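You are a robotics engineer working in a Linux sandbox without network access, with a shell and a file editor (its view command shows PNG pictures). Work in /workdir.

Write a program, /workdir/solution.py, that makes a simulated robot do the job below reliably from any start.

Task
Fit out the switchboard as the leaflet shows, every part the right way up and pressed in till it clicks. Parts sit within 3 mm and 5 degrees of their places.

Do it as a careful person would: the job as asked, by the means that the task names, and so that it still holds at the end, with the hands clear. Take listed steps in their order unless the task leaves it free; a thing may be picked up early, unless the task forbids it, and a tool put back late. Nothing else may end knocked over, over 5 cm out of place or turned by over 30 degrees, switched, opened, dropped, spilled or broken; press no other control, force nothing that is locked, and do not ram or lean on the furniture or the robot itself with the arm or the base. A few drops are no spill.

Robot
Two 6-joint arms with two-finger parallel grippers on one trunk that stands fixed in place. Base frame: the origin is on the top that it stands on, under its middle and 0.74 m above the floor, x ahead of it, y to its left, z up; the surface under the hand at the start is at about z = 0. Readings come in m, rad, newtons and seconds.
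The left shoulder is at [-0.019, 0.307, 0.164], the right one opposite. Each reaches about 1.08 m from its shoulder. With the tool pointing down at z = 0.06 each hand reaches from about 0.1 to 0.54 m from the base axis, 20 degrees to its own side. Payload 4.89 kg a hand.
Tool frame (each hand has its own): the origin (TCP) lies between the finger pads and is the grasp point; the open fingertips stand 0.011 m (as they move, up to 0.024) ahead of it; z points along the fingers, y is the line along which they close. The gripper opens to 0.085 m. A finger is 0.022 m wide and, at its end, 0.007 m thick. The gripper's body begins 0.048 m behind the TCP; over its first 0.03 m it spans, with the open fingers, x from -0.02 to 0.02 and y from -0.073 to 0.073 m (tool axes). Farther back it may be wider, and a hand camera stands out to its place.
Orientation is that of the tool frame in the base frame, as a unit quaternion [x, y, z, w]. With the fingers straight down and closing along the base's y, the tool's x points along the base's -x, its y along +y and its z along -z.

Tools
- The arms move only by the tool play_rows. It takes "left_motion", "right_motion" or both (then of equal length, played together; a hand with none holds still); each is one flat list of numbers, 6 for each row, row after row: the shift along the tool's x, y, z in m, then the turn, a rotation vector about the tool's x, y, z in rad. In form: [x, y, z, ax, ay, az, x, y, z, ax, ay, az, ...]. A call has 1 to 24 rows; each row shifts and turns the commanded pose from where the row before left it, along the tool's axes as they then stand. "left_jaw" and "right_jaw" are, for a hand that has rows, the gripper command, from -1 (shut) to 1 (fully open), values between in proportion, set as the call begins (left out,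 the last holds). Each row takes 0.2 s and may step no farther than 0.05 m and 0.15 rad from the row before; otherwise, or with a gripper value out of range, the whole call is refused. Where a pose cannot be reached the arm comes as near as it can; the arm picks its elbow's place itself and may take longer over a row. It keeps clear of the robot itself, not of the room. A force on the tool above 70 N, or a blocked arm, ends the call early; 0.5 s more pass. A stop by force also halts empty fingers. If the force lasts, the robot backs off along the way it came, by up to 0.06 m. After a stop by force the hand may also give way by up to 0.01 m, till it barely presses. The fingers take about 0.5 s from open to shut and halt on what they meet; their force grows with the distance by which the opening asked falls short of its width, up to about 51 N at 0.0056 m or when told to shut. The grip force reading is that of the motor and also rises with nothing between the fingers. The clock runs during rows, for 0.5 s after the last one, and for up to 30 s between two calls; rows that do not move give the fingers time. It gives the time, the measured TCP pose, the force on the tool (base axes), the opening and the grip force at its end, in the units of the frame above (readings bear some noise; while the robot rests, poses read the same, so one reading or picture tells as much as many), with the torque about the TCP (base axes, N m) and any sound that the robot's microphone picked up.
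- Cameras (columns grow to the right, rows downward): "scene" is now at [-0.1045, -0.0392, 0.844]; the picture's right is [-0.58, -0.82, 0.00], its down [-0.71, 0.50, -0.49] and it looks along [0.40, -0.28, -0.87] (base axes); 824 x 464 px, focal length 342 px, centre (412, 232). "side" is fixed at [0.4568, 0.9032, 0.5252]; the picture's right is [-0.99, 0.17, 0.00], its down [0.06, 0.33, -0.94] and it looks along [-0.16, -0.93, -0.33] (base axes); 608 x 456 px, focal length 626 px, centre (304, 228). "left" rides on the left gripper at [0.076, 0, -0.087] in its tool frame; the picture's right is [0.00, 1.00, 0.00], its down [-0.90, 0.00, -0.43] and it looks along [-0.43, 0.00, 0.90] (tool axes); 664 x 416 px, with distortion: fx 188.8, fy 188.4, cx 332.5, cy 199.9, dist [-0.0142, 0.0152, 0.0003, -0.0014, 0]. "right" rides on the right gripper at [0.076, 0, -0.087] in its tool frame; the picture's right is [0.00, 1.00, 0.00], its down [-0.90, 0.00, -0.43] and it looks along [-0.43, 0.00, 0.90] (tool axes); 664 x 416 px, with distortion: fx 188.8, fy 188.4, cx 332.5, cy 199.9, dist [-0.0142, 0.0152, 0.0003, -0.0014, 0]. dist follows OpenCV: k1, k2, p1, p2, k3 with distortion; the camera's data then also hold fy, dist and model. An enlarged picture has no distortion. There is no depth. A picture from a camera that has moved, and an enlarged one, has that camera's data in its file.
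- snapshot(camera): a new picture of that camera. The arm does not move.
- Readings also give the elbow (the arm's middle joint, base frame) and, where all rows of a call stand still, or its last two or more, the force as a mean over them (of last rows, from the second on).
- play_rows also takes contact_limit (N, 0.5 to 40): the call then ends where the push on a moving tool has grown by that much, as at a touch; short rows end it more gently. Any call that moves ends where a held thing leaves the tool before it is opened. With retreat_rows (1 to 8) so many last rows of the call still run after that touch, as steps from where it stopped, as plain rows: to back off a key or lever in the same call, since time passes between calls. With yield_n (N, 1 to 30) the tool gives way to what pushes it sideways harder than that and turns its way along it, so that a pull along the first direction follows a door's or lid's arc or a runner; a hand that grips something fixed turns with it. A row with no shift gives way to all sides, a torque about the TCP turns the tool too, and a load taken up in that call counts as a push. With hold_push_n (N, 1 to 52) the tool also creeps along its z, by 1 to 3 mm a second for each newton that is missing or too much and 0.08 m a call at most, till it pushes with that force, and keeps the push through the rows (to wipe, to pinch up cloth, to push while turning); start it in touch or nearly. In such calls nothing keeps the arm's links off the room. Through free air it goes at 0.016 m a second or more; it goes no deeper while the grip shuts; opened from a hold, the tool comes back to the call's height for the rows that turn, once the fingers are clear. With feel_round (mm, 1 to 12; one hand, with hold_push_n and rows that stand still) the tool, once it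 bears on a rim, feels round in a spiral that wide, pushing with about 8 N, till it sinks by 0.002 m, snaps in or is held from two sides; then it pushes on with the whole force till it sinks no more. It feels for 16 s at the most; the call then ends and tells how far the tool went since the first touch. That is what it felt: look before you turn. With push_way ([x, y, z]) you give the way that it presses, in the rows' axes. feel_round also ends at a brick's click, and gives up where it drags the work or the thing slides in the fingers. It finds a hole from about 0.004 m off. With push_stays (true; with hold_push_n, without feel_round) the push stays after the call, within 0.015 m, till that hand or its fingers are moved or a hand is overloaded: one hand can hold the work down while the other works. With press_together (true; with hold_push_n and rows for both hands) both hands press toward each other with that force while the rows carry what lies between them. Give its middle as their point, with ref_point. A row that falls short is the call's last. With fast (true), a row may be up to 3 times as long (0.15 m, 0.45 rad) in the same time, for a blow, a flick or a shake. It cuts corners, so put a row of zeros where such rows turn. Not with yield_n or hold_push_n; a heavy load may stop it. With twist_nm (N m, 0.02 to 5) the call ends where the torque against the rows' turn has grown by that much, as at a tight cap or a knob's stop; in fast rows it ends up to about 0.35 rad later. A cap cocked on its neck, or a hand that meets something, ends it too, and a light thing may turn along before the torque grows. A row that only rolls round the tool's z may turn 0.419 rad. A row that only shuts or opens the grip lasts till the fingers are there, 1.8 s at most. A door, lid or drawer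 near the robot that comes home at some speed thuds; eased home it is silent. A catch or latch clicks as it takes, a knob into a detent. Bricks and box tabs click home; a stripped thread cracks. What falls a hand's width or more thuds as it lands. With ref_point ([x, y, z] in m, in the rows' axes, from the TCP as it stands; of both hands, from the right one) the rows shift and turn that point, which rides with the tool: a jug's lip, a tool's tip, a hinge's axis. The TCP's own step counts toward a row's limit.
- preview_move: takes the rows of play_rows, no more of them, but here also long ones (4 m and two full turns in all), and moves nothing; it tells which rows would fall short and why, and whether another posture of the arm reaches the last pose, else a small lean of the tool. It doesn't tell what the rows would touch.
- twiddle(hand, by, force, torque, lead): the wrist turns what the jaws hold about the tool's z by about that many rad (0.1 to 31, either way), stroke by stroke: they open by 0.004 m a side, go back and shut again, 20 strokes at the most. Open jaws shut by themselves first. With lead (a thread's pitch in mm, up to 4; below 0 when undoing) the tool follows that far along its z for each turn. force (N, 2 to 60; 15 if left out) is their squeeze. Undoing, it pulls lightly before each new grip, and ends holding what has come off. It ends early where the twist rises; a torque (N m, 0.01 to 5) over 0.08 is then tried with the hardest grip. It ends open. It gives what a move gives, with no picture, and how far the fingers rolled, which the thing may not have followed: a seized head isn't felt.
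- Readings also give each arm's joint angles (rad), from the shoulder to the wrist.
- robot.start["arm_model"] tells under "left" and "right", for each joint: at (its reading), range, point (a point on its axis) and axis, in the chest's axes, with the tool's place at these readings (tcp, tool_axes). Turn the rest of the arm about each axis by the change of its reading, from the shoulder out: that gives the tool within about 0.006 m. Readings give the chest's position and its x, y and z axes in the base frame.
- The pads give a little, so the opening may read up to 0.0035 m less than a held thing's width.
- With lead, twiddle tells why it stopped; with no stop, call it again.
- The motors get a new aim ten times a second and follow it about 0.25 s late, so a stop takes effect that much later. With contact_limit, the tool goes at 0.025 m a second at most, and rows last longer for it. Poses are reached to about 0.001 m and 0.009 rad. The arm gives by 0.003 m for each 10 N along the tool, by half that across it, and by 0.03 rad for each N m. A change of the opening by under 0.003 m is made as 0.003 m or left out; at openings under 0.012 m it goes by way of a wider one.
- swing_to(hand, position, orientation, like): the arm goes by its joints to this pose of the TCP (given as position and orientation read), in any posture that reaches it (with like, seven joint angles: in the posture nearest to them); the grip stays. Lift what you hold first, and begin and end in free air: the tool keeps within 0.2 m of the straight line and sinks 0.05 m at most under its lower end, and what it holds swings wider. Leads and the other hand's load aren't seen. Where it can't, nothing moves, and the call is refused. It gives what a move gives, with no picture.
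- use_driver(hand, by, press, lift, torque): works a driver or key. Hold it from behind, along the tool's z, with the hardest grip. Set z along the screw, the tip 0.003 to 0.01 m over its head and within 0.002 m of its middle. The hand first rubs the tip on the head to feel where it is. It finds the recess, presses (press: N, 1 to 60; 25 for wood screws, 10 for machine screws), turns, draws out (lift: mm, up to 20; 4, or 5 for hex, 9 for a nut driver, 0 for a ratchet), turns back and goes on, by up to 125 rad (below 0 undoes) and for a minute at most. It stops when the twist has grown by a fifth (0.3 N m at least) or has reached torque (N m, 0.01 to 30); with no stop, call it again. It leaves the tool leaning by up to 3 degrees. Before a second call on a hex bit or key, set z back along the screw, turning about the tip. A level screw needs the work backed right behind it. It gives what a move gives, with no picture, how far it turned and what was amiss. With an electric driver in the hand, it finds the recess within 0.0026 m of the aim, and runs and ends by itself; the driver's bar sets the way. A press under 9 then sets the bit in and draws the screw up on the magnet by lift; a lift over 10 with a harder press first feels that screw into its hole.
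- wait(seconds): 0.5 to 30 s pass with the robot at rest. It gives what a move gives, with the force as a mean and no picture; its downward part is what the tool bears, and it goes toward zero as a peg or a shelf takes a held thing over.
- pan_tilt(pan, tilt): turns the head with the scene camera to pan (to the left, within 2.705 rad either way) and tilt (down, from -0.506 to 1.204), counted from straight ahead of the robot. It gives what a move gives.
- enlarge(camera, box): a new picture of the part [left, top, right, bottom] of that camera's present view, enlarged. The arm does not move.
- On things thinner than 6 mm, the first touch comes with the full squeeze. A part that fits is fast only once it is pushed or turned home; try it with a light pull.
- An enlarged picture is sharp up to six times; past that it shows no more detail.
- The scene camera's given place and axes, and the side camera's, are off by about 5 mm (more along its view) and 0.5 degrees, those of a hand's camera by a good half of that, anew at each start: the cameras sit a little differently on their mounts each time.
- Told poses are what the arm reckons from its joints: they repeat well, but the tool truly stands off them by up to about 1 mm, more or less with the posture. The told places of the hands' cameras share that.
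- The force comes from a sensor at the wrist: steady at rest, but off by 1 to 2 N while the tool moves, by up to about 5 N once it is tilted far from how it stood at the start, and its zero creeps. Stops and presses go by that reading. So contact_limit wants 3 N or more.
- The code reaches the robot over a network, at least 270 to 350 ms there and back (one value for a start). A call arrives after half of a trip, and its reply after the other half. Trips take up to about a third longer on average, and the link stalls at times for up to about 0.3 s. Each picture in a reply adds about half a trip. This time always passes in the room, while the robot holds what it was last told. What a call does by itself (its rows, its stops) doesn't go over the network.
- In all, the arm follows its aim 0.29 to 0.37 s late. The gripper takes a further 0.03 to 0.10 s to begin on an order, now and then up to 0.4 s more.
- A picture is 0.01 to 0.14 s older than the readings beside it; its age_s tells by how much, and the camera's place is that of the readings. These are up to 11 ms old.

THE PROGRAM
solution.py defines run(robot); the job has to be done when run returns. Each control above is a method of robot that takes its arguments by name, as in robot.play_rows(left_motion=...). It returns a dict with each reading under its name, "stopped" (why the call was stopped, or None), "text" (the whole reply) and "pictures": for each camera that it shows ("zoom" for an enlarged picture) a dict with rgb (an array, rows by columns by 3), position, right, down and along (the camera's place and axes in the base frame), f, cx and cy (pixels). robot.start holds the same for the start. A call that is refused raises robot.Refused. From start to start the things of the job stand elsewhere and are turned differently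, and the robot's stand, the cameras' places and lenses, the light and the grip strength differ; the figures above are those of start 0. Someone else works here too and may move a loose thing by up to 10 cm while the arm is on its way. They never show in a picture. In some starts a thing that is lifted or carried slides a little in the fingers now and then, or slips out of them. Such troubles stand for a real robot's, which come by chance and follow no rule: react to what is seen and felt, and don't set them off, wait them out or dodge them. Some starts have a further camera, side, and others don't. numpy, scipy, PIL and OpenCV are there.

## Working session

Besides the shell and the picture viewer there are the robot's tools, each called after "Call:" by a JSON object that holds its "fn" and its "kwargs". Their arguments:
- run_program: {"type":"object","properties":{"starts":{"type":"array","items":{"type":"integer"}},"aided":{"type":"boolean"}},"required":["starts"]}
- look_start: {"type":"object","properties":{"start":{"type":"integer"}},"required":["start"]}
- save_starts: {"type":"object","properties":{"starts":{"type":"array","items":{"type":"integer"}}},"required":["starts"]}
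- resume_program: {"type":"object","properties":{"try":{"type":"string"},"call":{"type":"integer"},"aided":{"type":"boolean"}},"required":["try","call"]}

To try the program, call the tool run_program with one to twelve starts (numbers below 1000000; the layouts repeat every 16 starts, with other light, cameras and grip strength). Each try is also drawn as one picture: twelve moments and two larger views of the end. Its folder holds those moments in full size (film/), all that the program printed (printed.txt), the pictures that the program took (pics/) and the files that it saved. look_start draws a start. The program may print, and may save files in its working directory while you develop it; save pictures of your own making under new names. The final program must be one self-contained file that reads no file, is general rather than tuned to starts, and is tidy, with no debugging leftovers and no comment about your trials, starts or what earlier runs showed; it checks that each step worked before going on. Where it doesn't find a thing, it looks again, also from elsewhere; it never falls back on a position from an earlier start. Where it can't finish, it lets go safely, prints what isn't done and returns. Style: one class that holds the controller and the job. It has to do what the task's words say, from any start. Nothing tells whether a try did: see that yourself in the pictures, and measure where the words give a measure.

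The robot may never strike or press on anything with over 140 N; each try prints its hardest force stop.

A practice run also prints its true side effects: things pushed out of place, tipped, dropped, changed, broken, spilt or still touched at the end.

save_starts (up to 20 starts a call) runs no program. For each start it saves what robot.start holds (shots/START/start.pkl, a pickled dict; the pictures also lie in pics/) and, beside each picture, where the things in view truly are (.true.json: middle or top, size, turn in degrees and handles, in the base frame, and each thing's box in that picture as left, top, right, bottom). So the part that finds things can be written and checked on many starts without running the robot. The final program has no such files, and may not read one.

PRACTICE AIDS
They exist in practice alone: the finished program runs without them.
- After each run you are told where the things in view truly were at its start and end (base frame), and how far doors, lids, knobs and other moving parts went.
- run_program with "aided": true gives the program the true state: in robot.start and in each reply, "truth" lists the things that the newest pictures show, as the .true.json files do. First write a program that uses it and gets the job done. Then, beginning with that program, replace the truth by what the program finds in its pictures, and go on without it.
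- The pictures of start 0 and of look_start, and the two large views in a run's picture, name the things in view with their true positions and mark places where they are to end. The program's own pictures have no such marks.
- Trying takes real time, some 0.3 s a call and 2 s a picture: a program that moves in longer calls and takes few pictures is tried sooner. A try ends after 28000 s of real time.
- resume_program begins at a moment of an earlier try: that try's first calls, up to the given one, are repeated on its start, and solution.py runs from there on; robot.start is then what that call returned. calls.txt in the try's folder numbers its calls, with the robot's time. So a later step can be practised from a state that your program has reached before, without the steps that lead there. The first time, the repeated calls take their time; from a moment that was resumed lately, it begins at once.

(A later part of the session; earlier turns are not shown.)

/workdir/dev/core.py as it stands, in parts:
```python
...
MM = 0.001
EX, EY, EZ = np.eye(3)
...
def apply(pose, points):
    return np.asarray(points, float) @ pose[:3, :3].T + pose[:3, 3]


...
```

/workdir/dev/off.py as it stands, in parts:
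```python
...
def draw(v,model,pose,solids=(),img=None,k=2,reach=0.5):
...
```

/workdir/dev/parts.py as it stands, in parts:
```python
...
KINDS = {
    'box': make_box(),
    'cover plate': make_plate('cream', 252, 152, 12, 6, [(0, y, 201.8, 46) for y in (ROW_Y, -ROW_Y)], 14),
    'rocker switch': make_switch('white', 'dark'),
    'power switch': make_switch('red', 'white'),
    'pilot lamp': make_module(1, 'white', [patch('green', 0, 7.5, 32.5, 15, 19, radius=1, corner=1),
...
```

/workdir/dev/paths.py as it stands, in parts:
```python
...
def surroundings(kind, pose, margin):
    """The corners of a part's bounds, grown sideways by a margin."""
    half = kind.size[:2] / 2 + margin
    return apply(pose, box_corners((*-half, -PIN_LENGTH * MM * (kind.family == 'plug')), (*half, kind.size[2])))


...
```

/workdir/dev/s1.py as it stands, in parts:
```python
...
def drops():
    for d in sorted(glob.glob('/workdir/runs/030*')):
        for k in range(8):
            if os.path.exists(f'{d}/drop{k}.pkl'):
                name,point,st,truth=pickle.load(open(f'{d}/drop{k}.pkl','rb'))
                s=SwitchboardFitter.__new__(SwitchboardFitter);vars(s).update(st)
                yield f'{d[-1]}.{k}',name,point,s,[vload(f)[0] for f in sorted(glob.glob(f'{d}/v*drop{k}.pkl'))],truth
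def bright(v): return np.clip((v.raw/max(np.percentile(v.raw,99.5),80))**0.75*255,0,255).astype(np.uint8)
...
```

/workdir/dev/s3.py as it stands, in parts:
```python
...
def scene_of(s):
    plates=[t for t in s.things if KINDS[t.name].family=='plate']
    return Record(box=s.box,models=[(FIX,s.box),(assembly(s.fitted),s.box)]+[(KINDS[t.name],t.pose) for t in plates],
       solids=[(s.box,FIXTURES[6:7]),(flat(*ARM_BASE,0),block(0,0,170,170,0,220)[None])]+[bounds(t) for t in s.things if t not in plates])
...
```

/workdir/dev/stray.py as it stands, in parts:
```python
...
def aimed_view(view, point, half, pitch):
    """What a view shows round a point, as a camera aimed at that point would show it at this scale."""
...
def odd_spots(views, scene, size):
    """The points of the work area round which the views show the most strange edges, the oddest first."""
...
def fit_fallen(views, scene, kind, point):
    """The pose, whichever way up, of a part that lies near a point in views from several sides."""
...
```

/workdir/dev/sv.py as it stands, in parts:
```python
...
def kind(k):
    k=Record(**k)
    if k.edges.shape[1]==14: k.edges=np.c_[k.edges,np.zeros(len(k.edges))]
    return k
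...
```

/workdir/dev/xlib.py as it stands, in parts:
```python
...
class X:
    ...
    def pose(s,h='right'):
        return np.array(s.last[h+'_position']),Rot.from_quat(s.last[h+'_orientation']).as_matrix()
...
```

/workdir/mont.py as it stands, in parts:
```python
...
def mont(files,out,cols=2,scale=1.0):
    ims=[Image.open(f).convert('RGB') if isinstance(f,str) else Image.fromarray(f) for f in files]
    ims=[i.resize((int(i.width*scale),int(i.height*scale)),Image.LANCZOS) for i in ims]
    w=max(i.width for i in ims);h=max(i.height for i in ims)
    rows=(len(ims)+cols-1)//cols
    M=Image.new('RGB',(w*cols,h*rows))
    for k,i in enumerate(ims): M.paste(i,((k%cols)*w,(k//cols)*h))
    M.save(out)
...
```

```bash
cd /workdir/dev; sed -n 331,640p job.py; cat main.py devtools.py full.py
```

```text
        view = self.sight_held(goal)
        self.anchor(view, [(view.tool @ self.held.pose, self.held.kind.inner)])
        self.show('align', view, (self.held.kind, view.tool @ self.held.pose), (assembly(self.fitted), self.box))
        self.note('at', twist(inverse(goal) @ view.tool @ self.held.pose) * 1e3)
        return view.tool @ self.held.pose

    def sight_loose(self, step, goal):
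        """The pose of a part that was let go at its seat, or None if it is not there."""
        tool = goal @ self.placed.grip.pose
        self.travel(raised(tool, self.travel_height(tool) - tool[2, 3]), FULL_OPENING)
        view = self.look(surroundings(step.kind, goal, 25 * MM))
        self.anchor(view, [(goal, step.kind.inner)])
        board = [(self.box, assembly(self.fitted).inner)]
        fits = [refine_pose([view], step.kind, raised(goal, height), [1.5 * MM] * 2 + [3 * MM] + [0.03] * 3, board,
                            (2, 1.5, 1, 0.7, 0.5)) for height in np.arange(MM, step.catch + 8 * MM, 3 * MM)]
        fit = max(fits, key=lambda fit: fit.support - (fit.pose - goal)[2, 3] / 0.2)
        self.show('loose', view, (step.kind, fit.pose))
        self.note('loose', twist(inverse(goal) @ fit.pose) * 1e3, np.array([f.support for f in fits]), evidence(view, step.kind, fit))
        return fit.pose if evidence(view, step.kind, fit) > LEAST_EVIDENCE else None

    def sight_standing(self, thing):
        """The pose of a part on the table that is still about where it was seen, the way round that it shows."""
        kind = KINDS[thing.name]
        view = self.look(surroundings(kind, thing.pose, 20 * MM))
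        fits = [fit_level([view], kind, thing.pose @ flat(0, 0, 0, 2 * np.pi * way / kind.turns), 6 * MM, 0.08,
                          lift=1.2 * MM) for way in range(kind.turns)]
        rates = [evidence(view, kind, fit) - 0.1 * (way > 0) for way, fit in enumerate(fits)]
        self.note('pick', thing.name, twist(inverse(thing.pose) @ fits[0].pose) * 1e3, fits[0].support, np.array(rates))
        self.show('pick', view, (kind, fits[0].pose))
        require(max(rates) > LEAST_EVIDENCE, 'it no longer lies where it was seen')
        return fits[np.argmax(rates)].pose

    # ---- planning

    def obstacles(self, without=None):
        return ([(self.box, FIXTURES)] + [(self.box @ rigid(step.shift), step.kind.inner) for step in self.fitted]
                + [bounds(thing) for thing in self.things if thing is not without])

    def shortfall(self, tool, opening, margin, without=None):
        """How far above this pose the hand has to stay to keep clear of everything."""
        return max(0, margin - headroom(apply(tool, hand_points(opening)), self.obstacles(without), margin))

    def grasp_cost(self, grip, margin):
        """What speaks against a grip; after a setback chance has a say, so that another one is tried."""
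        return grip.cost + (max(0, 0.018 - margin) / 0.004) ** 2 + self.setbacks * self.chance.random()

    def grip_options(self, things, goal):
        """Ways to take one of the things that also serve to fit it, the best first."""
        options = []
        for grip in grips_for(things[0].name):
            place = goal @ grip.pose
            if arm_margin(place) < 0:
                continue
            gap = self.shortfall(place, grip.width + 4 * MM, 0.7 * MM)
            place = raised(place, gap)
            for thing in things:
                grasp = thing.pose @ grip.pose
                margin = min(column_margin(grasp), column_margin(place))
                turn = winding(grasp, place)
                if gap > 0.015 or margin < LEAST_MARGIN or turn > np.pi and KINDS[thing.name].family == 'plate':
                    continue
                if not self.shortfall(grasp, grip.opening, 2 * MM, thing):
                    cost = self.grasp_cost(grip, margin) + gap / 0.005 + turn / 4
                    options.append(Record(thing=thing, grip=grip, poses=(grasp, place), cost=cost))
        return sorted(options, key=lambda option: option.cost)

    def staging_options(self, things):
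        """Ways to take one of the things and stand it on a free spot within easy reach, the best first."""
        grips = [askew(grip, skew, roll) for grip in grips_for(things[0].name)
                 for skew in (0, 12, -12, 24, -24) for roll in (0, 10, -10, 20, -20)]
        takes = [(column_margin(thing.pose @ grip.pose), thing, grip) for thing in things for grip in grips]
        for margin, thing, grip in sorted(takes, key=lambda take: self.grasp_cost(take[2], take[0])):
            grasp = thing.pose @ grip.pose
            if margin < 0 or self.shortfall(grasp, grip.opening, 2 * MM, thing):
                continue
            spot = self.free_spot(grip.pose, grip.opening, thing.pose)
            if spot is not None:
                yield Record(thing=thing, grip=grip, spot=spot, poses=(grasp, spot @ grip.pose))

    def free_spot(self, tool, opening, near):
        """The nearest pose on the free table in which the hand can stand a part that it holds in this way."""
        spots = [self.box @ flat(x, y, 0) for x in (-0.3, -0.25, -0.2, 0.2, 0.25, 0.3) for y in (0.03, 0.07, 0.11)]
        for spot in sorted(spots, key=lambda spot: np.linalg.norm(spot[:2, 3] - near[:2, 3])):
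            if (headroom(spot[None, :3, 3], self.obstacles(), 0.05) > -MM and column_margin(spot @ tool) > 0.015
                    and not self.shortfall(spot @ tool, opening, 2 * MM)):
                return spot
        return None

    def first_in_reach(self, options):
        for option in islice(options, 25):
            if all(self.route_to(outward(pose, -4 * MM)) for pose in option.poses):
                return option
        return None

    # ---- handling

    def fetch(self, name, goal):
        """Take a part of this kind in a grip that serves to fit it, by way of a free spot if need be."""
        for _ in range(4):
            things = self.find(name)
            option = self.first_in_reach(self.grip_options(things, goal))
            if option:
                self.pick(option.thing, option.grip)
                self.sight_held()
                return
            option = KINDS[name].family in ('module', 'knob') and self.first_in_reach(self.staging_options(things))
            if not option:
                self.things = []
                raise RuntimeError('it lies out of reach')
            self.note('staging')
            self.pick(option.thing, option.grip)
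            self.set_down(option.spot)
        raise RuntimeError('no grip serves to fit it')

    def pick(self, thing, grip):
        """Take a part from the table. If that fails, what is known of the table is no longer trusted."""
        self.note('grip', grip.label)
        self.travel(raised(thing.pose @ grip.pose, 0.05), grip.opening)
        known, self.things = self.things, []
        expected, thing.pose = thing.pose, self.sight_standing(thing)
        if abs(yaw_of(inverse(expected) @ thing.pose)) > 1:
            self.things = known
            raise RuntimeError('it stands another way round')
        self.move(thing.pose @ grip.pose, contact_limit=8)
        self.close_on(thing.name, grip, inverse(grip.pose), thing.pose)
        self.things = [other for other in known if other is not thing]
        self.shift((0, 0, 0.05))

    def close_on(self, name, grip, pose, origin):
        self.play([self.aim], 0)
        require(grip.width - 3 * MM < self.state['right_opening'] < grip.opening - 6 * MM,
                'the fingers did not close on it')
        self.held = Record(name=name, kind=KINDS[name], pose=pose, grip=grip, origin=origin, support=0.68, mishaps=0)

    def take_out(self, pose):
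        """Take hold again of a part that has not gone into its seat."""
        part = self.placed
        opening = part.grip.width + 4 * MM
        tool = flat(*pose[:3, 3], yaw_of(pose)) @ part.grip.pose
        tool = raised(tool, self.shortfall(tool, opening, 0.7 * MM))
        self.travel(raised(tool, 0.02), opening)
        if not self.move(tool, may_stop=True, contact_limit=6):
            self.shift((0, 0, 2 * MM))
        self.close_on(part.name, part.grip, inverse(self.aim) @ flat(*pose[:3, 3], yaw_of(pose)), part.origin)
        self.placed = None

    def let_go(self, clearance):
        """Open the fingers by this much and draw them up past the part's top."""
        opening = self.held.grip.width + clearance
        depth = self.held_pose()[2, 3] + self.held.kind.size[2] - apply(self.aim, hand_points(opening))[:, 2].min()
        self.held = None
        self.play([self.aim], opening, may_stop=True)
        self.shift((0, 0, depth + 0.012))

    def put_aside(self):
        """Put the held part down: on a free spot if it is small and stands by itself, or else where it came from."""
        held, spot = self.held, None
        if held.kind.family in ('module', 'knob'):
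            spot = self.free_spot(inverse(held.pose), held.grip.opening, self.aim)
        self.set_down(held.origin if spot is None else spot)

    def set_down(self, spot):
        held = self.held
        self.carry(raised(spot, 0.022))
        self.move(raised(spot, 0.022) @ inverse(held.pose))
        self.shift((0, 0, -0.026), 2 * MM, may_stop=True, contact_limit=4)
        require(self.holds(), 'it slipped out of the fingers')
        self.things.append(Record(name=held.name, pose=spot))
        self.let_go(9 * MM)

    def carry(self, target):
        """Bring the held part to a pose; a plate goes low, and is watched for tilting on its way."""
        if self.held.kind.family != 'plate':
            self.travel(target @ inverse(self.held.pose))
            return
        start = self.held_pose()
        self.shift(max(PLATE_HEIGHT - start[2, 3], 0) * EZ)
        if np.linalg.norm((target - start)[:2, 3]) > 0.01:
            for end in (start, target):
                lane = flat(self.box[0, 3] + LANE_OFFSET, end[1, 3], LANE_HEIGHT, yaw_of(target))
                self.move(lane @ inverse(self.held.pose), contact_limit=6)
                self.sight_held()
                self.move(lane @ inverse(self.held.pose))
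        self.move(raised(target, PLATE_HEIGHT - target[2, 3]) @ inverse(self.held.pose), contact_limit=6)
        self.move(target @ inverse(self.held.pose))

    def align(self, step, goal, hover):
        """Hang the held part at a hover pose, as square to its goal as the step wants; gives its pose there."""
        pose = self.sight_over(goal)
        for _ in range(6):
            self.depth_left(step, goal)
            if (np.abs(twist(inverse(goal) @ pose)[3:]) < step.squareness).all():
                break
            tool = hover @ inverse(pose) @ self.aim
            self.play([*straight(self.aim, tool @ rigid(turn=(0, 0, 0.03))), tool])
            pose = self.sight_over(goal)
        return pose

    def depth_left(self, step, goal):
        """How far short of its seat the fingers must let go of the held part; one that has slid too far is put aside."""
        tool = goal @ inverse(self.held.pose)
        gap = max(self.shortfall(tool, self.held.grip.width + 4 * MM, 0.7 * MM), 1.5 * MM)
        if gap > step.catch + 2 * MM or column_margin(raised(tool, gap)) < LEAST_MARGIN / 4:
            self.put_aside()
            raise RuntimeError('it has slid too far in the fingers')
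        return gap

    def insert(self, step, goal):
        """Lower the held part into its seat as far as the fingers can go, and let go of it."""
        hover = raised(goal, step.hover)
        if step.name == 'grid frame':
            hover = hover @ flat(-0.07, 0.012, 0)
        self.carry(hover)
        way = (goal - self.align(step, goal, hover))[:3, 3]
        gap = self.depth_left(step, goal)
        self.shift(way * (1, 1, 0))
        floor = self.aim[2, 3] + way[2]

        def lower(force):
            """Tells whether the part has got as deep as it has to."""
            self.shift((0, 0, floor + gap - self.aim[2, 3]), 2 * MM, may_stop=True, contact_limit=force)
            require(self.holds(), 'it slipped out of the fingers')
            self.note('inserted', (self.aim[2, 3] - floor) * 1e3, 'gap', gap * 1e3)
            return self.aim[2, 3] - floor < max(gap + MM, step.catch)

        if not lower(6):
            require(self.state['stopped'] and step.kind.family != 'plate', 'it would not go down')
            self.feel_way_in()
            require(self.aim[2, 3] - floor < max(gap + MM, step.catch), 'it caught on the way in')
        if step.kind.family == 'plug':
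            lower(18)
            self.push(floor - 2 * MM, HARDEST_GRIPPED_PUSH)
        self.placed = self.held
        self.let_go(4 * MM)

    def feel_way_in(self):
        """Let the held part, which has caught on a rim, feel round for its opening."""
        self.play([self.aim] * 2, may_stop=True, hold_push_n=12, feel_round=3, push_way=(-self.aim[2, :3]).tolist())
        self.note('felt')
        self.aim = rigid((self.told_pose() - self.aim)[:3, 3]) @ self.aim
        require(self.holds(), 'it slipped out of the fingers')

    def press_home(self, step, goal):
        """Press a part that was let go at its seat until it snaps in; take it out again if it can't."""
        for attempt in range(6):
            if self.snapped:
                break
            pose = self.sight_loose(step, goal)
            if pose is None:
                self.placed, self.things = None, []
                raise RuntimeError('it is not at its seat')
            offset = (pose - goal)[:3, 3]
            aside = np.linalg.norm(offset[:2]) > 2.5 * MM
            if attempt > 3 and np.linalg.norm(offset) < 2.5 * MM:
                print(f'The {step.name} sits in its place, but no click was heard.')
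                break
            if offset[2] > step.within_grasp and (aside or attempt > 1 or offset[2] > step.proud):
                self.take_out(pose)
                raise RuntimeError('it did not go home')
            if step.kind.family == 'plate' and offset[2] > 3 * MM:
                self.nudge(apply(pose, step.spot), 0.02 * pose[:3, 2] - offset)
            self.press(step, goal, max(offset[2], 2 * MM))
        else:
            require(self.snapped, 'it did not snap in')
        self.placed = None

    def fingertips_on(self, point):
        """The pose in which the leading edge of the fingertips touches a point."""
        grip = make_grip((0, 0, 0), 270, 16, 0)
        return rigid(point - self.box[:3, 3]) @ self.box @ grip.pose @ rigid((FINGER_WIDTH / 2, 0, 0))

    def press(self, step, goal, proud):
        """Press with the fingertips, harder and harder, on a part that stands proud of its seat."""
        touch = self.fingertips_on(apply(goal, step.spot))
        self.travel(raised(touch, 0.035), step.straddle)
        self.move(raised(touch, proud + 2 * MM), may_stop=True, contact_limit=15)
        self.push(touch[2, 3] - 5 * MM, HARDEST_PRESS)
        self.shift((0, 0, 0.035))

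    def push(self, floor, hardest):
        """Push down harder and harder, till something snaps in or the hand sinks to a height, and ease off again."""
        while not self.snapped and self.state['right_ft_force'][2] < hardest and self.told_pose()[2, 3] > floor:
            # The arm gives most along the tool, so a leaning tool pushes plumb if it is sent partly that way.
            way = self.aim[:3, 2] * (self.state['right_ft_force'][2] > 5) - EZ
            if not self.shift(3.9 * MM * unit(way), MM, may_stop=True):
                break
        self.note('pressed', (self.told_pose()[2, 3] - floor) * 1e3, self.state['right_ft_force'], self.snapped)
        self.shift((self.told_pose() - self.aim)[:3, 3], may_stop=True)

    def nudge(self, point, way):
        """Drag a plate that rests on a rim this way, with the fingertips laid lightly on a point of it."""
        way = way * (1, 1, 0)
        self.note('nudge', way * 1e3)
        self.travel(raised(self.fingertips_on(point), 0.02), 0)
        self.move(raised(self.fingertips_on(point), 3 * MM), may_stop=True, contact_limit=4)
        self.shift((0, 0, -0.008), MM, may_stop=True, contact_limit=4)
        self.shift(way + 0.7 * MM * unit(way) - MM * EZ, MM, may_stop=True)
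        self.shift((0, 0, 0.035))


def run(robot):
    SwitchboardFitter(robot).fit_out()


import pickle, time, os
np.set_printoptions(precision=2, suppress=True, linewidth=250)
def dump_state(s):
    return {k: v for k, v in vars(s).items() if k not in ('robot', 'state', 'log', 'count')}
class Dev(SwitchboardFitter):
    def __init__(s, robot):
        s.log = open('log.txt', 'w'); s.count = 0; s.calls = 0
        class Counted:
            Refused = robot.Refused; start = robot.start
            def __getattr__(_, name):
                def call(**kw):
                    s.calls += 1
                    r = getattr(robot, name)(**kw)
                    if 'truth' in r: s.truth = r['truth']
                    return r
                return call
        super().__init__(Counted())
    def note(s, *w):
        print(f"[{s.calls} {s.state['time']:.0f}]", *[round(x, 2) if isinstance(x, float) and abs(x) > 0.2 else x for x in w], file=s.log, flush=True)
    def show(s, tag, view, *items):
        s.count += 1
        raw = dict(vars(view)); raw['image'] = cv2.imencode('.png', np.clip(view.image, 0, 255).astype(np.uint8))[1]
        pickle.dump((raw, [(dict(vars(k)), p) for k, p in items]), open(f'v{s.calls:04d}_{s.count:03d}_{tag}.pkl', 'wb'))
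    def save(s, tag):
        pickle.dump(dump_state(s), open(f'state_{tag}.pkl', 'wb')); s.note('SAVED', tag)
    def load(s, path):
        vars(s).update(pickle.load(open(path, 'rb')))
def run(robot):
    t = time.process_time(); s = Dev(robot); s.fit_out(); s.note('cpu', time.process_time() - t)
```

```bash
cd /workdir/dev; cat stray.py s1.py s3.py d1.py lib.py lib2.py
```

```text
# ------------------------------------------------- finding a part that fell

BINS = 8
CELL = 2 * MM


def direction_bins(normals):
    return np.rint(np.arctan2(normals[..., 1], normals[..., 0]) * BINS / np.pi).astype(int) % BINS


def aimed_view(view, point, half, pitch):
    """What a view shows round a point, as a camera aimed at that point would show it at this scale."""
    way, size = point - view.pose[:3, 3], int(half / pitch)
    right = unit(np.cross(view.pose[:3, 1], way))
    pose = view.pose.copy()
    pose[:3, :3] = np.c_[right, np.cross(unit(way), right), unit(way)]
    grid = np.dstack(np.meshgrid(*[np.arange(-size, size + 1) * pitch] * 2))
    return Record(image=sample(view.image, project(view, point + grid @ pose[:3, :2].T)), pose=pose,
                  f=np.linalg.norm(way) / pitch, centre=np.array([size, size]), solids=view.solids)


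def strange_edges(view, scene, width):
    """For each direction and pixel, how clearly an edge shows that nothing in the known scene accounts for."""
    across, down = (cv2.Sobel(view.image, cv2.CV_32F, *order) / 4 for order in ((1, 0), (0, 1)))
    slopes = np.array([np.linalg.norm(np.cos(angle) * across + np.sin(angle) * down, axis=-1)
                       for angle in np.pi * np.arange(BINS) / BINS])
    slopes *= 110 / (cv2.dilate(view.image.mean(-1), np.ones((9, 9))) + 30)
    edges = (np.tanh(np.maximum(slopes - 3, 0) / 10) * (slopes > 0.9 * slopes.max(0))).astype(np.float32)
    for model, pose in scene.models:
        seen = visible_edges(view, model, pose)
        strokes = np.rint(np.stack([seen.pixels - seen.stride, seen.pixels + seen.stride], 1)).astype(np.int32)
        for index in range(BINS):
            cv2.polylines(edges[index], strokes[np.abs(wrap(direction_bins(seen.normal) - index, BINS)) < 2],
                          False, 0, width)
    ground = back_project(view, pixel_grid(view)[::3, ::3], 0)
    masked = hidden(ground.reshape(-1, 3), view.pose[:3, 3], scene.solids + view.solids, 3 * MM)
    return edges * (1 - cv2.resize(masked.reshape(ground.shape[:2]).astype(np.float32), edges.shape[:0:-1]))


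def odd_spots(views, scene, size):
    """The points of the work area round which the views show the most strange edges, the oddest first."""
    pitch = 5 * MM
    grid = np.dstack(np.meshgrid(*[np.arange(*bounds, pitch) for bounds in WORK_AREA.T], 0.015)).reshape(-1, 3)
    on_box = (np.abs(apply(inverse(scene.box), grid)[:, :2]) < KINDS['box'].size[:2] / 2).all(1)
    grid[:, 2] += BOX_RIM * MM * on_box
    total, count = np.zeros((2, len(grid)))
    for view in views:
        pixels, distance = project(view, grid), np.linalg.norm(grid - view.pose[:3, 3], axis=1)
        shown = ((pixels > 10) & (pixels < np.array(view.image.shape[1::-1]) - 10)).all(1)
        shown &= ~hidden(grid, view.pose[:3, 3], [(scene.box, KINDS['box'].inner), *view.solids])
        scale = view.f / np.median(distance[shown]) if shown.any() else 1
        density = cv2.GaussianBlur(strange_edges(view, scene, int(3 * MM * scale) + 2).max(0), (0, 0), size / 3 * scale)
        total += shown * sample(density, pixels[None])[0]
        count += shown
    oddness, spots = total / (count + 0.5), []
    while len(spots) < 12:
        spots.append(Record(point=grid[oddness.argmax()], oddness=oddness.max()))
        oddness = oddness * (np.linalg.norm((grid - spots[-1].point)[:, :2], axis=1) > 0.035)
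    return spots


def templates(kind, distance):
    """The part's edges as they look from this distance, for attitudes all round, on a grid of cells."""
    count, middle = 240, kind.size * EZ / 2
    heights, spins = 1 - (2 * np.arange(count) + 1) / count, 2.39996 * np.arange(count)
    camera = Record(pose=np.eye(4), f=distance / CELL, centre=np.array([50, 50]), solids=[], image=np.empty((100, 100)))
    rolls = np.array([flat(0, 0, 0, roll) for roll in np.radians(np.arange(0, 360, 12))])
    for height, spin in zip(heights, spins):
        pose = rigid((0, 0, distance), (0, np.arccos(height), 0)) @ rigid(-middle, (0, 0, spin))
        seen = visible_edges(camera, kind.all_round, pose)
        pixels, normals = (vectors @ rolls[:, :2, :2].transpose(0, 2, 1)
                           for vectors in (seen.pixels - camera.centre, seen.normal))
        yield Record(poses=rolls @ pose, cells=np.rint(pixels).astype(int), bins=direction_bins(normals),
                     weights=(np.linalg.norm(seen.stride, axis=1) * np.sqrt(seen.trust)).astype(np.float32))


def scan(view, edges, kind, reach):
    """Poses near the middle of an aimed view in which a part would account for its strange edges, the best first."""
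    distance = view.f * CELL / 4
    cells = np.array([cv2.dilate(layer, np.ones((7, 7)))[::4, ::4] for layer in edges]) - 0.35
    steps, middle = int(reach / CELL), len(cells[0]) // 2
    windows = np.lib.stride_tricks.sliding_window_view(cells, (2 * steps + 1,) * 2, (1, 2))
    windows = np.ascontiguousarray(windows).reshape(*windows.shape[:3], -1)
    found = []
    for template in templates(kind, distance):
        rows, columns = (np.clip(template.cells[..., axis] + middle - steps, 0, len(windows[0]) - 1) for axis in (1, 0))
        scores = template.weights @ windows[template.bins, rows, columns]
        roll, place = np.unravel_index(scores.argmax(), scores.shape)
        shift = (np.array(divmod(place, 2 * steps + 1))[::-1] - steps) * CELL
        found.append((scores.max(), view.pose @ rigid((*shift, 0)) @ template.poses[roll]))
    return [pose for _, pose in sorted(found, key=lambda pair: -pair[0])]


def account(views, maps, kind, pose):
    """The share of a part's edges that lie on strange edges of the views, and the length that they account for."""
    hits = length = 0
    for view, edges in zip(views, maps):
        seen = visible_edges(view, kind.all_round, pose)
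        weights = np.linalg.norm(seen.stride, axis=1) / seen.scale * np.sqrt(seen.trust)
        columns, rows = np.rint(seen.pixels).astype(int).T
        hits, length = hits + weights @ edges[direction_bins(seen.normal), rows, columns], length + weights.sum()
    return hits / max(length, MM), hits - 0.35 * length


def fit_fallen(views, scene, kind, point):
    """The pose, whichever way up, of a part that lies near a point in views from several sides."""
    views = [aimed_view(view, point, 0.06, CELL / 4) for view in views]
    maps = [strange_edges(view, scene, 5) for view in views]
    loose = [np.array([cv2.dilate(layer, np.ones((7, 7))) for layer in edges]) for edges in maps]
    starts = []
    for view, edges in zip(views, maps):
        for pose in scan(view, edges, kind, 0.022)[:20]:
            ray = unit(apply(pose, kind.size * EZ / 2) - view.pose[:3, 3])
            along = [rigid(depth * ray) @ pose for depth in np.arange(-0.03, 0.031, 0.005)]
            starts.append(max(((account(views, loose, kind, pose)[1], pose) for pose in along), key=lambda pair: pair[0]))
    fits = []
    for _, pose in sorted(starts, key=lambda pair: -pair[0])[:16]:
        fit = refine_pose(views, kind.all_round, pose, [5 * MM] * 3 + [0.2] * 3, reaches=(3, 3, 2, 1.5, 1, 0.8))
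        fit.share, fit.length = account(views, maps, kind, fit.pose)
        fits.append(fit)
    return max(fits, key=lambda fit: fit.length)
from lib2 import *
from sv import vload
def drops():
    for d in sorted(glob.glob('/workdir/runs/030*')):
        for k in range(8):
            if os.path.exists(f'{d}/drop{k}.pkl'):
                name,point,st,truth=pickle.load(open(f'{d}/drop{k}.pkl','rb'))
                s=SwitchboardFitter.__new__(SwitchboardFitter);vars(s).update(st)
                yield f'{d[-1]}.{k}',name,point,s,[vload(f)[0] for f in sorted(glob.glob(f'{d}/v*drop{k}.pkl'))],truth
def bright(v): return np.clip((v.raw/max(np.percentile(v.raw,99.5),80))**0.75*255,0,255).astype(np.uint8)
if __name__=='__main__':
    ims=[]
    for tag,name,point,s,views,truth in drops():
        v=views[1 if len(views)>2 else 0];im=bright(v)[:,124:540].copy();cv2.putText(im,f'{tag} {name}',(4,24),0,.9,(255,255,0),2);ims.append(im)
    mont(ims,'/workdir/tmp/a.png',7,0.55);print(len(ims))
from s1 import *
exec(compile(open('/workdir/dev/stray.py').read(),'stray','exec'))
FIX=Record(inner=FIXTURES[:6],edges=np.vstack([KINDS['box'].edges,outline(0,0,236.6,136.5,BOX_RIM,inward=True,step=4),outline(0,0,279.5,175.5,8,step=4),outline(0,114,140,40,REST_TOP,step=4),outline(0,114,167.5,40,3.3,step=4)]))
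def scene_of(s):
    plates=[t for t in s.things if KINDS[t.name].family=='plate']
    return Record(box=s.box,models=[(FIX,s.box),(assembly(s.fitted),s.box)]+[(KINDS[t.name],t.pose) for t in plates],
       solids=[(s.box,FIXTURES[6:7]),(flat(*ARM_BASE,0),block(0,0,170,170,0,220)[None])]+[bounds(t) for t in s.things if t not in plates])
if __name__=='__main__':
  ims=[]
  for tag,name,point,s,views,truth in drops():
    if len(sys.argv)>1 and tag not in sys.argv[1:]: continue
    t=time.time();sc=scene_of(s);sp=odd_spots(views,sc,0.045)
    v=views[1 if len(views)>2 else 0];im=bright(v);e=strange_edges(v,sc,7).max(0);im=(im*0.6+e[...,None]*(100,0,100)).astype(np.uint8)
    for i,p in enumerate(sp[:4]):
        cv2.putText(im,f'{i}:{p.oddness*100:.0f}',tuple(project(v,p.point[None])[0].astype(int).tolist()),0,.9,(0,255,0),2)
    cv2.putText(im,f'{tag} {name}',(4,24),0,.9,(255,255,0),2);ims.append(im);print(tag,'%.1f'%(time.time()-t),end='; ')
  mont(ims,'/workdir/tmp/a.png',4,0.58)
def run(robot):
    s = Dev(robot); s.set_up()
    rng = np.random.default_rng(int(abs(s.mount[0, 3]) * 1e8))
    for step in s.steps[:rng.integers(2, 7)]: s.fit(step)
    by = s.box[1, 3]
    left = s.steps[len(s.fitted):]
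    mods = [st for st in left if st.kind.family == 'module']; rng.shuffle(mods)
    rest = [st for st in left if st.kind.family in ('knob', 'plug')]; rng.shuffle(rest)
    order = mods[:5] + rest[:3]; rng.shuffle(order)
    spots = [(0.27, by + 0.07), (0.27, by - 0.07), (0.33, by + 0.2), (0.3, by + 0.33), (0.38, by + 0.45), (0.44, by + 0.33), (0.33, by - 0.28), (0.45, by - 0.38)]
    for k, (step, xy) in enumerate(zip(order, spots)):
        try:
            s.fetch(step.name, s.box @ rigid(step.shift))
            lean = rng.uniform(0, 0.25) if k < 2 else rng.uniform(0.3, 1.2)
            tool = pointing_down((*xy, 0.13), np.pi + rng.uniform(-0.9, 0.9), lean)
            s.travel(tool); at = s.held_pose()[:3, 3]
            s.play([s.aim], FULL_OPENING, may_stop=True); s.held = None
            s.shift((0, 0, 0.04), may_stop=True)
            point = np.r_[at[:2], 0.02]; views = []
            for pose in s.stands_round(point):
                s.travel(pose, FULL_OPENING)
                v = s.look(point + box_corners((-0.11, -0.11, 0), (0.11, 0.11, 0))); s.show(f'drop{k}', v); views.append(v)
            pickle.dump((step.name, point, dump_state(s), getattr(s, 'truth', None)), open(f'drop{k}.pkl', 'wb'))
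        except (RuntimeError, LookupError, robot.Refused) as e:
            s.note('TROUBLE', e); s.held = None; s.play([s.aim], FULL_OPENING, may_stop=True); s.shift((0, 0, 0.05), may_stop=True)
import sys,pickle,glob,os,time
sys.path.insert(0,'/workdir');sys.path.insert(0,'/workdir/dev')
from off import *
for _f in ('parts','detect','paths'): exec(compile(open(f'/workdir/dev/{_f}.py').read(),_f,'exec'))
from lib import *
exec(compile(open('/workdir/dev/job.py').read(),'job','exec'))
def offline(path):
    s=SwitchboardFitter.__new__(SwitchboardFitter);vars(s).update(pickle.load(open(glob.glob('/workdir/runs/'+path)[0],'rb')));return s
```

```bash
cd /workdir; cat dev/lg.sh dev/ctx.sh dev/sv.py; . dev/ctx.sh; ctx 030_start4 'TROUBLE' 4 1 3 260
```

```text
#!/bin/bash
# lg.sh RUNGLOB [pattern]: the log without quiet moves
for d in /workdir/runs/$1; do echo "## $(basename $d)"; sed 's/miss \[[^]]*\]//; s/np.float64//g; s/  */ /g' $d/log.txt | grep -E "${2:-TROUBLE|staging|doubt|stock|cpu|preview|stopped|short}" | cut -c1-${3:-170}; done
ctx () 
{ 
    sed 's/np.float64//g; s/  */ /g' ../runs/$1/log.txt | grep -B${3:-4} -A${4:-0} -m${5:-1} -E "$2" | cut -c1-${6:-210};
    echo ---
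}
# show saved views: sv.py rundir cols scale pattern...
from lib import *
def kind(k):
    k=Record(**k)
    if k.edges.shape[1]==14: k.edges=np.c_[k.edges,np.zeros(len(k.edges))]
    return k
def render(f,over=True):
    raw,items=pickle.load(open(f,'rb'));v=Record(**raw);v.raw=cv2.imdecode(v.image,1);v.image=v.raw.astype(np.float32)
    img=np.clip((v.raw/max(np.percentile(v.raw,99.5),80))**0.75*255,0,255).astype(np.uint8)
    items=[(kind(k),p) for k,p in items]
    if over:
      for k,p in items: img=draw(v,k,p,[(q,o.inner) for o,q in items if o is not k],img=img,k=1)
    cv2.putText(img,os.path.basename(f)[:-4],(4,14),0,.5,(255,255,0))
    return img
def vload(f):
    raw,items=pickle.load(open(f,'rb'));v=Record(**raw);v.raw=cv2.imdecode(v.image,1);v.image=v.raw.astype(np.float32)
    return v,[(kind(k),p) for k,p in items]
if __name__=='__main__':
    d=glob.glob(f'/workdir/runs/{sys.argv[1]}*')[0]
    fs=[f for p in sys.argv[4:] for f in sorted(glob.glob(f'{d}/v*{p}*.pkl'))]
    mont([render(f,not os.environ.get('RAW')) for f in fs],'/workdir/tmp/a.png',int(sys.argv[2]),float(sys.argv[3]));print(len(fs))
---sed: can't read ../runs/030_start4/log.txt: No such file or directory
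```

```bash
cd /workdir/dev; . ./ctx.sh; ctx 030_start4 'TROUBLE' 4 1 3 280; ./lg.sh '030*' 'TROUBLE' 120
```

```text
[331 493] play 21 {'right_jaw': 0.25035294117647044} miss [ 1.97 0.64 -0.51 -1.11 -3.99 1.22] F [0.8, 0.4, -0.2] open 0.0532 hardest press of base, trunk or arm so far: 67 N
[332 493] pick white socket [0.57 0.45 0.34 0. 0. 0.22] 1.0 [1.47 0.4 0.49 0.39]
[333 495] play 2 {'contact_limit': 8} miss [ 16.02 1.45 -42.52 0.71 -1.92 1.69] F [1.2, 0.2, 0.8] open 0.0532 hardest press of base, trunk or arm so far: 83 N | stops so far: 1 | stopped in row 1 (right hand): the arm was blocked (upper arm on something outside); the commanded po
[333 495] TEXT stopped in row 1 (right hand): the arm was blocked (upper arm on something outside); the commanded pose is now the measured one | 
[333 495] TROUBLE the hand was stopped
[334 496] play 1 {'right_jaw': 1.0} miss [ 0.51 0.14 -0.37 1.8 -1.87 2.27] F [1.0, 0.0, -0.3] open 0.0852 hardest press of base, trunk or arm so far: 83 N | stops so far: 1
[335 498] play 2 {} miss [-10.31 0.52 35.33 0.37 -1.99 -1.97] F [1.0, 0.1, 0.0] open 0.0852 hardest press of base, trunk or arm so far: 83 N | stops so far: 2 | stopped in row 2 (right hand): the arm was blocked (upper arm on something outside); the commanded pose is now the meas
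[335 498] TEXT stopped in row 2 (right hand): the arm was blocked (upper arm on something outside); the commanded pose is now the measured one | 
[337 500] play 13 {'right_jaw': 1.0} miss [ 68.68 232.41 176.33 -189.91 202.16 1344.67] F [1.0, -0.1, 0.1] open 0.0852 hardest press of base, trunk or arm so far: 83 N | stops so far: 3 | stopped in row 4 (right hand): the arm was blocked (upper arm on something outside); the com
[337 500] TEXT stopped in row 4 (right hand): the arm was blocked (upper arm on something outside); the commanded pose is now the measured one | 
[337 500] TROUBLE the hand was stopped on its way
[338 501] play 1 {'right_jaw': 1.0} miss [ 0.4 -0.01 0.1 -0.26 0.01 1.97] F [0.9, 0.3, -0.1] open 0.0852 hardest press of base, trunk or arm so far: 83 N | stops so far: 3
--
[364 541] play 2 {} miss [ 0.11 0.86 0.58 -4.59 -3.87 -0.07] F [0.6, 0.5, -0.5] open 0.0448 hardest press of base, trunk or arm so far: 83 N | stops so far: 4
[365 541] held [-0.23 0.07 0.22 -5.75 4.19 1.82] 0.9 155
[367 545] play 16 {} miss [ 35.95 -0.55 30.53 -40.1 -191.38 481.14] F [1.3, -0.7, 0.4] open 0.0 hardest press of base, trunk or arm so far: 83 N | stops so far: 4 | stopped in row 13 (right hand): the held thing left the tool; the commanded pose is now the measured one
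[367 545] TEXT stopped in row 13 (right hand): the held thing left the tool; the commanded pose is now the measured one | 
[367 545] TROUBLE the hand was stopped on its way
[368 546] play 1 {'right_jaw': 1.0} miss [-0.12 0.06 0.04 1.89 -0.43 0.48] F [1.1, -0.5, 0.3] open 0.0852 hardest press of base, trunk or arm so far: 83 N | stops so far: 4
---
## 030_start0
## 030_start2
[226 348] TROUBLE it no longer lies where it was seen
## 030_start4
[333 495] TROUBLE the hand was stopped
[337 500] TROUBLE the hand was stopped on its way
[367 545] TROUBLE the hand was stopped on its way
## 030_start9
```

```bash
cd /workdir/dev; ./lg.sh '030_start4' '==|grip|TROUBLE|pick ' 120 | head -60; ls ../runs/030_start4 | grep -E 'drop' | head -40
```

```text
## 030_start4
[29 38] == 0 grid frame
[31 38] grip (270, 0, (0.0), (25.0))
[34 56] pick grid frame [ 0.19 -0.18 -0.09 -0. 0. -0.38] 0.8 [0.98 0.72]
[71 112] == 1 pilot lamp
[73 112] grip (180, 0, (3.115), (0.0))
[76 117] pick pilot lamp [ 0.55 0.73 0.36 -0. 0. -0.57] 0.94 [1.41 0.7 ]
[98 152] == 2 rocker switch
[100 152] grip (180, 0, (3.115), (0.0))
[103 158] pick rocker switch [ 0.46 -0. 0.36 0. -0. 2.08] 0.93 [1.42 0.52]
[127 196] == 3 rocker switch
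[129 196] grip (180, 0, (3.115), (0.0))
[132 202] pick rocker switch [ 0.66 0.36 0.14 0. -0. 7.45] 0.94 [1.38 0.56]
[155 238] == 4 rocker switch
[157 238] grip (180, 0, (3.115), (0.0))
[160 243] pick rocker switch [0.57 0.33 0.19 0. 0. 1.3 ] 0.89 [1.38 0.48]
[184 280] == 5 bell push
[186 280] grip (0, 0, (3.115), (0.0))
[189 286] pick bell push [ 0.69 -1.04 -0.03 0. -0. 1.72] 0.9 [1.33 0.72]
[218 326] grip (0, 0, (0.0), (0.0))
[221 332] pick fan regulator [ 0.88 0.43 -0.28 0. -0. 0.83] 0.97 [1.35 0.57 0.79 0.43]
[240 357] grip (270, 16, (0.0), (0.0))
[243 363] pick power switch [ 0.65 0.26 0.32 0. -0. 8.53] 0.97 [1.43 0.62]
[262 387] grip (180, 0, (0.0), (0.0))
[266 396] pick blue knob [ 0.36 -0.3 0.28 -0. 0. -0. ] 0.86 [0.86]
[285 422] grip (270, 16, (0.0), (0.0))
[288 426] pick night light [-0.12 0.21 0.13 0. -0. -0.62] 0.73 [1.]
[307 454] grip (180, 0, (0.0), (0.0))
[310 460] pick dimmer [ 0.96 -0.1 -0.32 0. 0. 4.48] 0.94 [1.34 0.6 0.77 0.51]
[329 486] grip (270, 16, (0.0), (0.0))
[332 493] pick white socket [0.57 0.45 0.34 0. 0. 0.22] 1.0 [1.47 0.4 0.49 0.39]
[333 495] TROUBLE the hand was stopped
[337 500] TROUBLE the hand was stopped on its way
[356 517] grip (180, 0, (0.0), (0.0))
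[361 534] pick grey socket [ 0.02 0.11 0.16 0. -0. -0.12] 1.0 [1.48 0.4 0.6 0.39]
[367 545] TROUBLE the hand was stopped on its way
drop0.pkl
drop1.pkl
drop2.pkl
drop3.pkl
drop4.pkl
v0232_043_drop0.pkl
v0235_044_drop0.pkl
v0238_045_drop0.pkl
v0254_048_drop1.pkl
v0257_049_drop1.pkl
v0260_050_drop1.pkl
v0277_053_drop2.pkl
v0280_054_drop2.pkl
v0283_055_drop2.pkl
v0299_058_drop3.pkl
v0302_059_drop3.pkl
v0305_060_drop3.pkl
v0321_063_drop4.pkl
v0324_064_drop4.pkl
v0327_065_drop4.pkl
```

```bash
cd /workdir/dev; python3 sv.py 030_start4 3 0.7 drop0 drop1 drop4
```

```text
9
```

View /workdir/tmp/a.png

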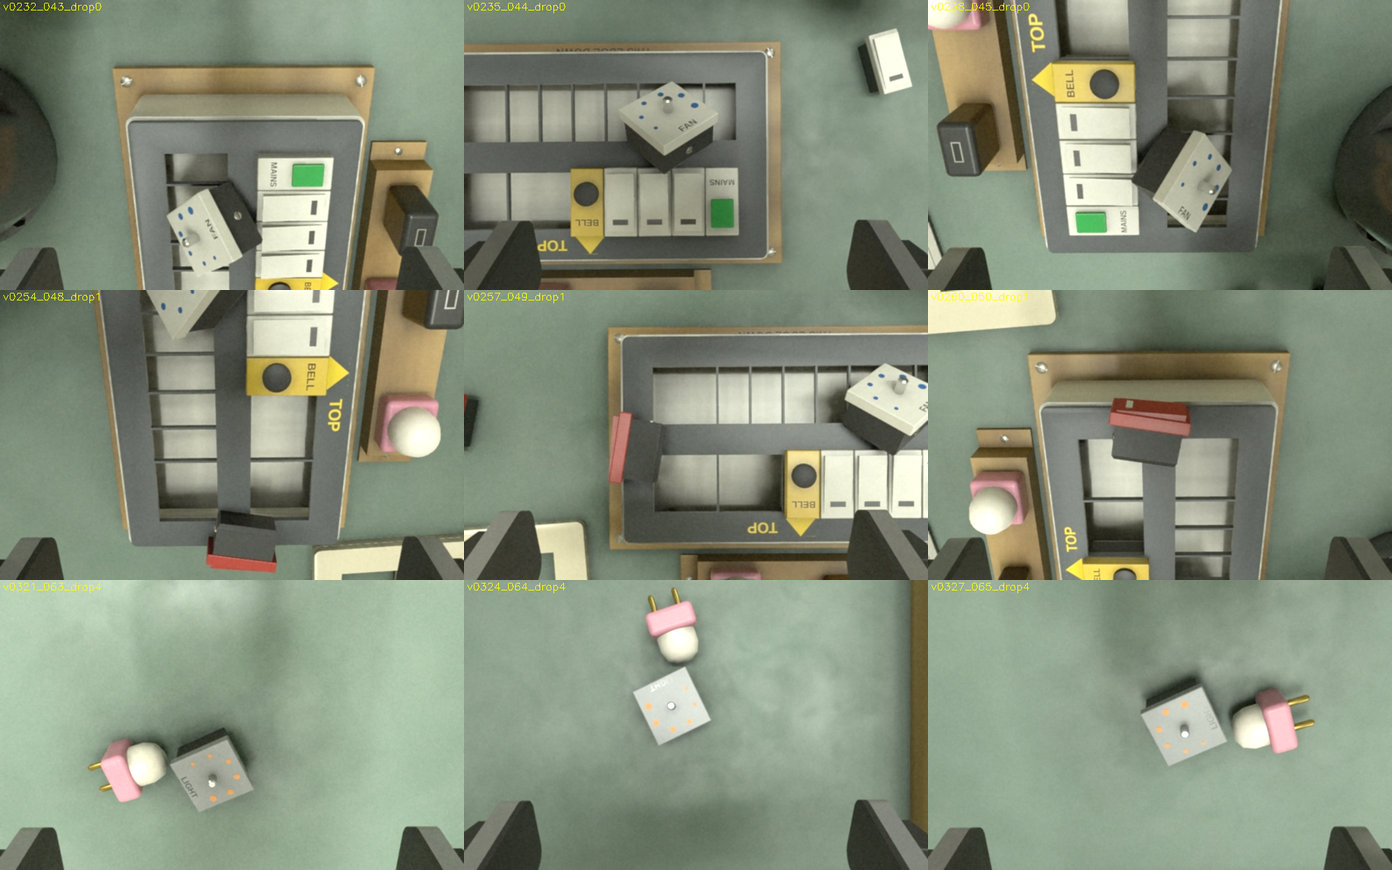

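```bash
cd /workdir/dev; cat > s4.py <<'E'
from s3 import *
tags=sys.argv[1:] or '0.2 0.3 0.5 0.6 2.0 2.1 2.2 2.3 2.4 2.7 4.0 4.1 4.2 4.4 9.0 9.1 9.4 9.5'.split()
ims=[];out={}
for tag,name,point,s,views,truth in drops():
    if tag not in tags: continue
    t=time.time();sc=scene_of(s);kind=KINDS[name];fits=[]
    for p in odd_spots(views,sc,0.045)[:4]:
        fits.append(fit_fallen(views,sc,kind,p.point))
    f=max(fits,key=lambda f:f.length);out[tag]=f.pose
    print(tag,name,'%.0fs'%(time.time()-t),' '.join('%s%.2f/%.0f'%('*' if g is f else '',g.share,g.length*1e3) for g in fits),'z-axis',f.pose[:3,2].round(2),'low %.1f'%(surroundings(kind,f.pose,0)[:,2].min()*1e3),flush=True)
    row=[]
    for v in views[:3]:
        a=aimed_view(v,apply(f.pose,kind.size*EZ/2),0.05,0.5*MM);a.raw=np.clip(a.image,0,255).astype(np.uint8)
        im=draw(a,kind.all_round,f.pose,[],img=bright(a),k=1);cv2.putText(im,tag,(4,14),0,.5,(255,255,0));row.append(im)
    ims+=row+[np.zeros_like(row[0])]*(3-len(row))
mont(ims,'/workdir/tmp/a.png',9,0.85);pickle.dump(out,open('/workdir/tmp/fallen.pkl','wb'))
E
timeout 570 python3 s4.py
```

```text
0.2 fan regulator 13s 0.35/0 0.35/6 *0.96/472 0.38/33 z-axis [-0.01  0.01  1.  ] low -0.9
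0.3 charging port 9s *0.77/395 0.26/-60 0.76/392 0.26/-59 z-axis [-0.  0. -1.] low -0.5
0.5 power switch 6s 0.53/117 *0.70/220 0.52/107 0.38/19 z-axis [-1.    0.01 -0.07] low -2.6
0.6 white socket 11s 0.77/430 *0.78/438 0.17/-98 0.77/429 z-axis [ 0.12 -0.01 -0.99] low 8.1
2.0 phone adaptor 7s 0.67/177 *0.70/192 0.43/33 0.29/-30 z-axis [-0.47 -0.88 -0.03] low 57.6
2.1 grey socket 10s 0.23/-58 *0.34/-8 0.29/-40 0.31/-29 z-axis [1.   0.01 0.07] low 62.9
2.2 fan regulator 11s 0.26/-72 *0.75/326 0.34/-14 0.22/-90 z-axis [ 0.95 -0.32 -0.02] low -2.1
2.3 rocker switch 10s 0.22/-56 *0.43/69 0.11/-108 0.14/-116 z-axis [ 0.95 -0.29 -0.15] low 13.4
2.4 orange knob 6s 0.49/54 *0.59/109 0.52/57 0.43/29 z-axis [0.   0.12 0.99] low 2.3
2.7 rocker switch 6s *0.62/158 0.62/158 0.21/-69 0.23/-63 z-axis [-0.45  0.89  0.04] low -2.6
4.0 fan regulator 12s *0.62/262 0.62/260 0.28/-44 0.32/-32 z-axis [-0.72  0.01  0.69] low 39.2
4.1 power switch 11s *0.68/259 0.31/-36 0.31/-29 0.35/1 z-axis [-0.17 -0.98  0.06] low 56.9
4.2 blue knob 6s 0.43/24 0.44/35 *0.67/166 0.21/-55 z-axis [ 0.01 -0.    1.  ] low 1.8
4.4 dimmer 12s 0.41/64 *0.92/491 0.34/-7 0.92/489 z-axis [0.01 0.01 1.  ] low -0.5
9.0 power switch 11s 0.67/282 0.38/23 *0.68/299 0.27/-45 z-axis [ 0.5  -0.87  0.04] low 57.0
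9.1 orange knob 6s 0.31/-10 0.35/0 *0.92/267 0.33/-7 z-axis [-0.02 -0.01  1.  ] low 57.6
9.4 charging port 9s *0.78/227 0.35/-1 0.07/-105 0.08/-102 z-axis [ 0.97 -0.18  0.18] low -4.3
9.5 rocker switch 6s 0.64/134 *0.83/275 0.41/39 0.41/40 z-axis [-0.02 -0.    1.  ] low 0.1
```

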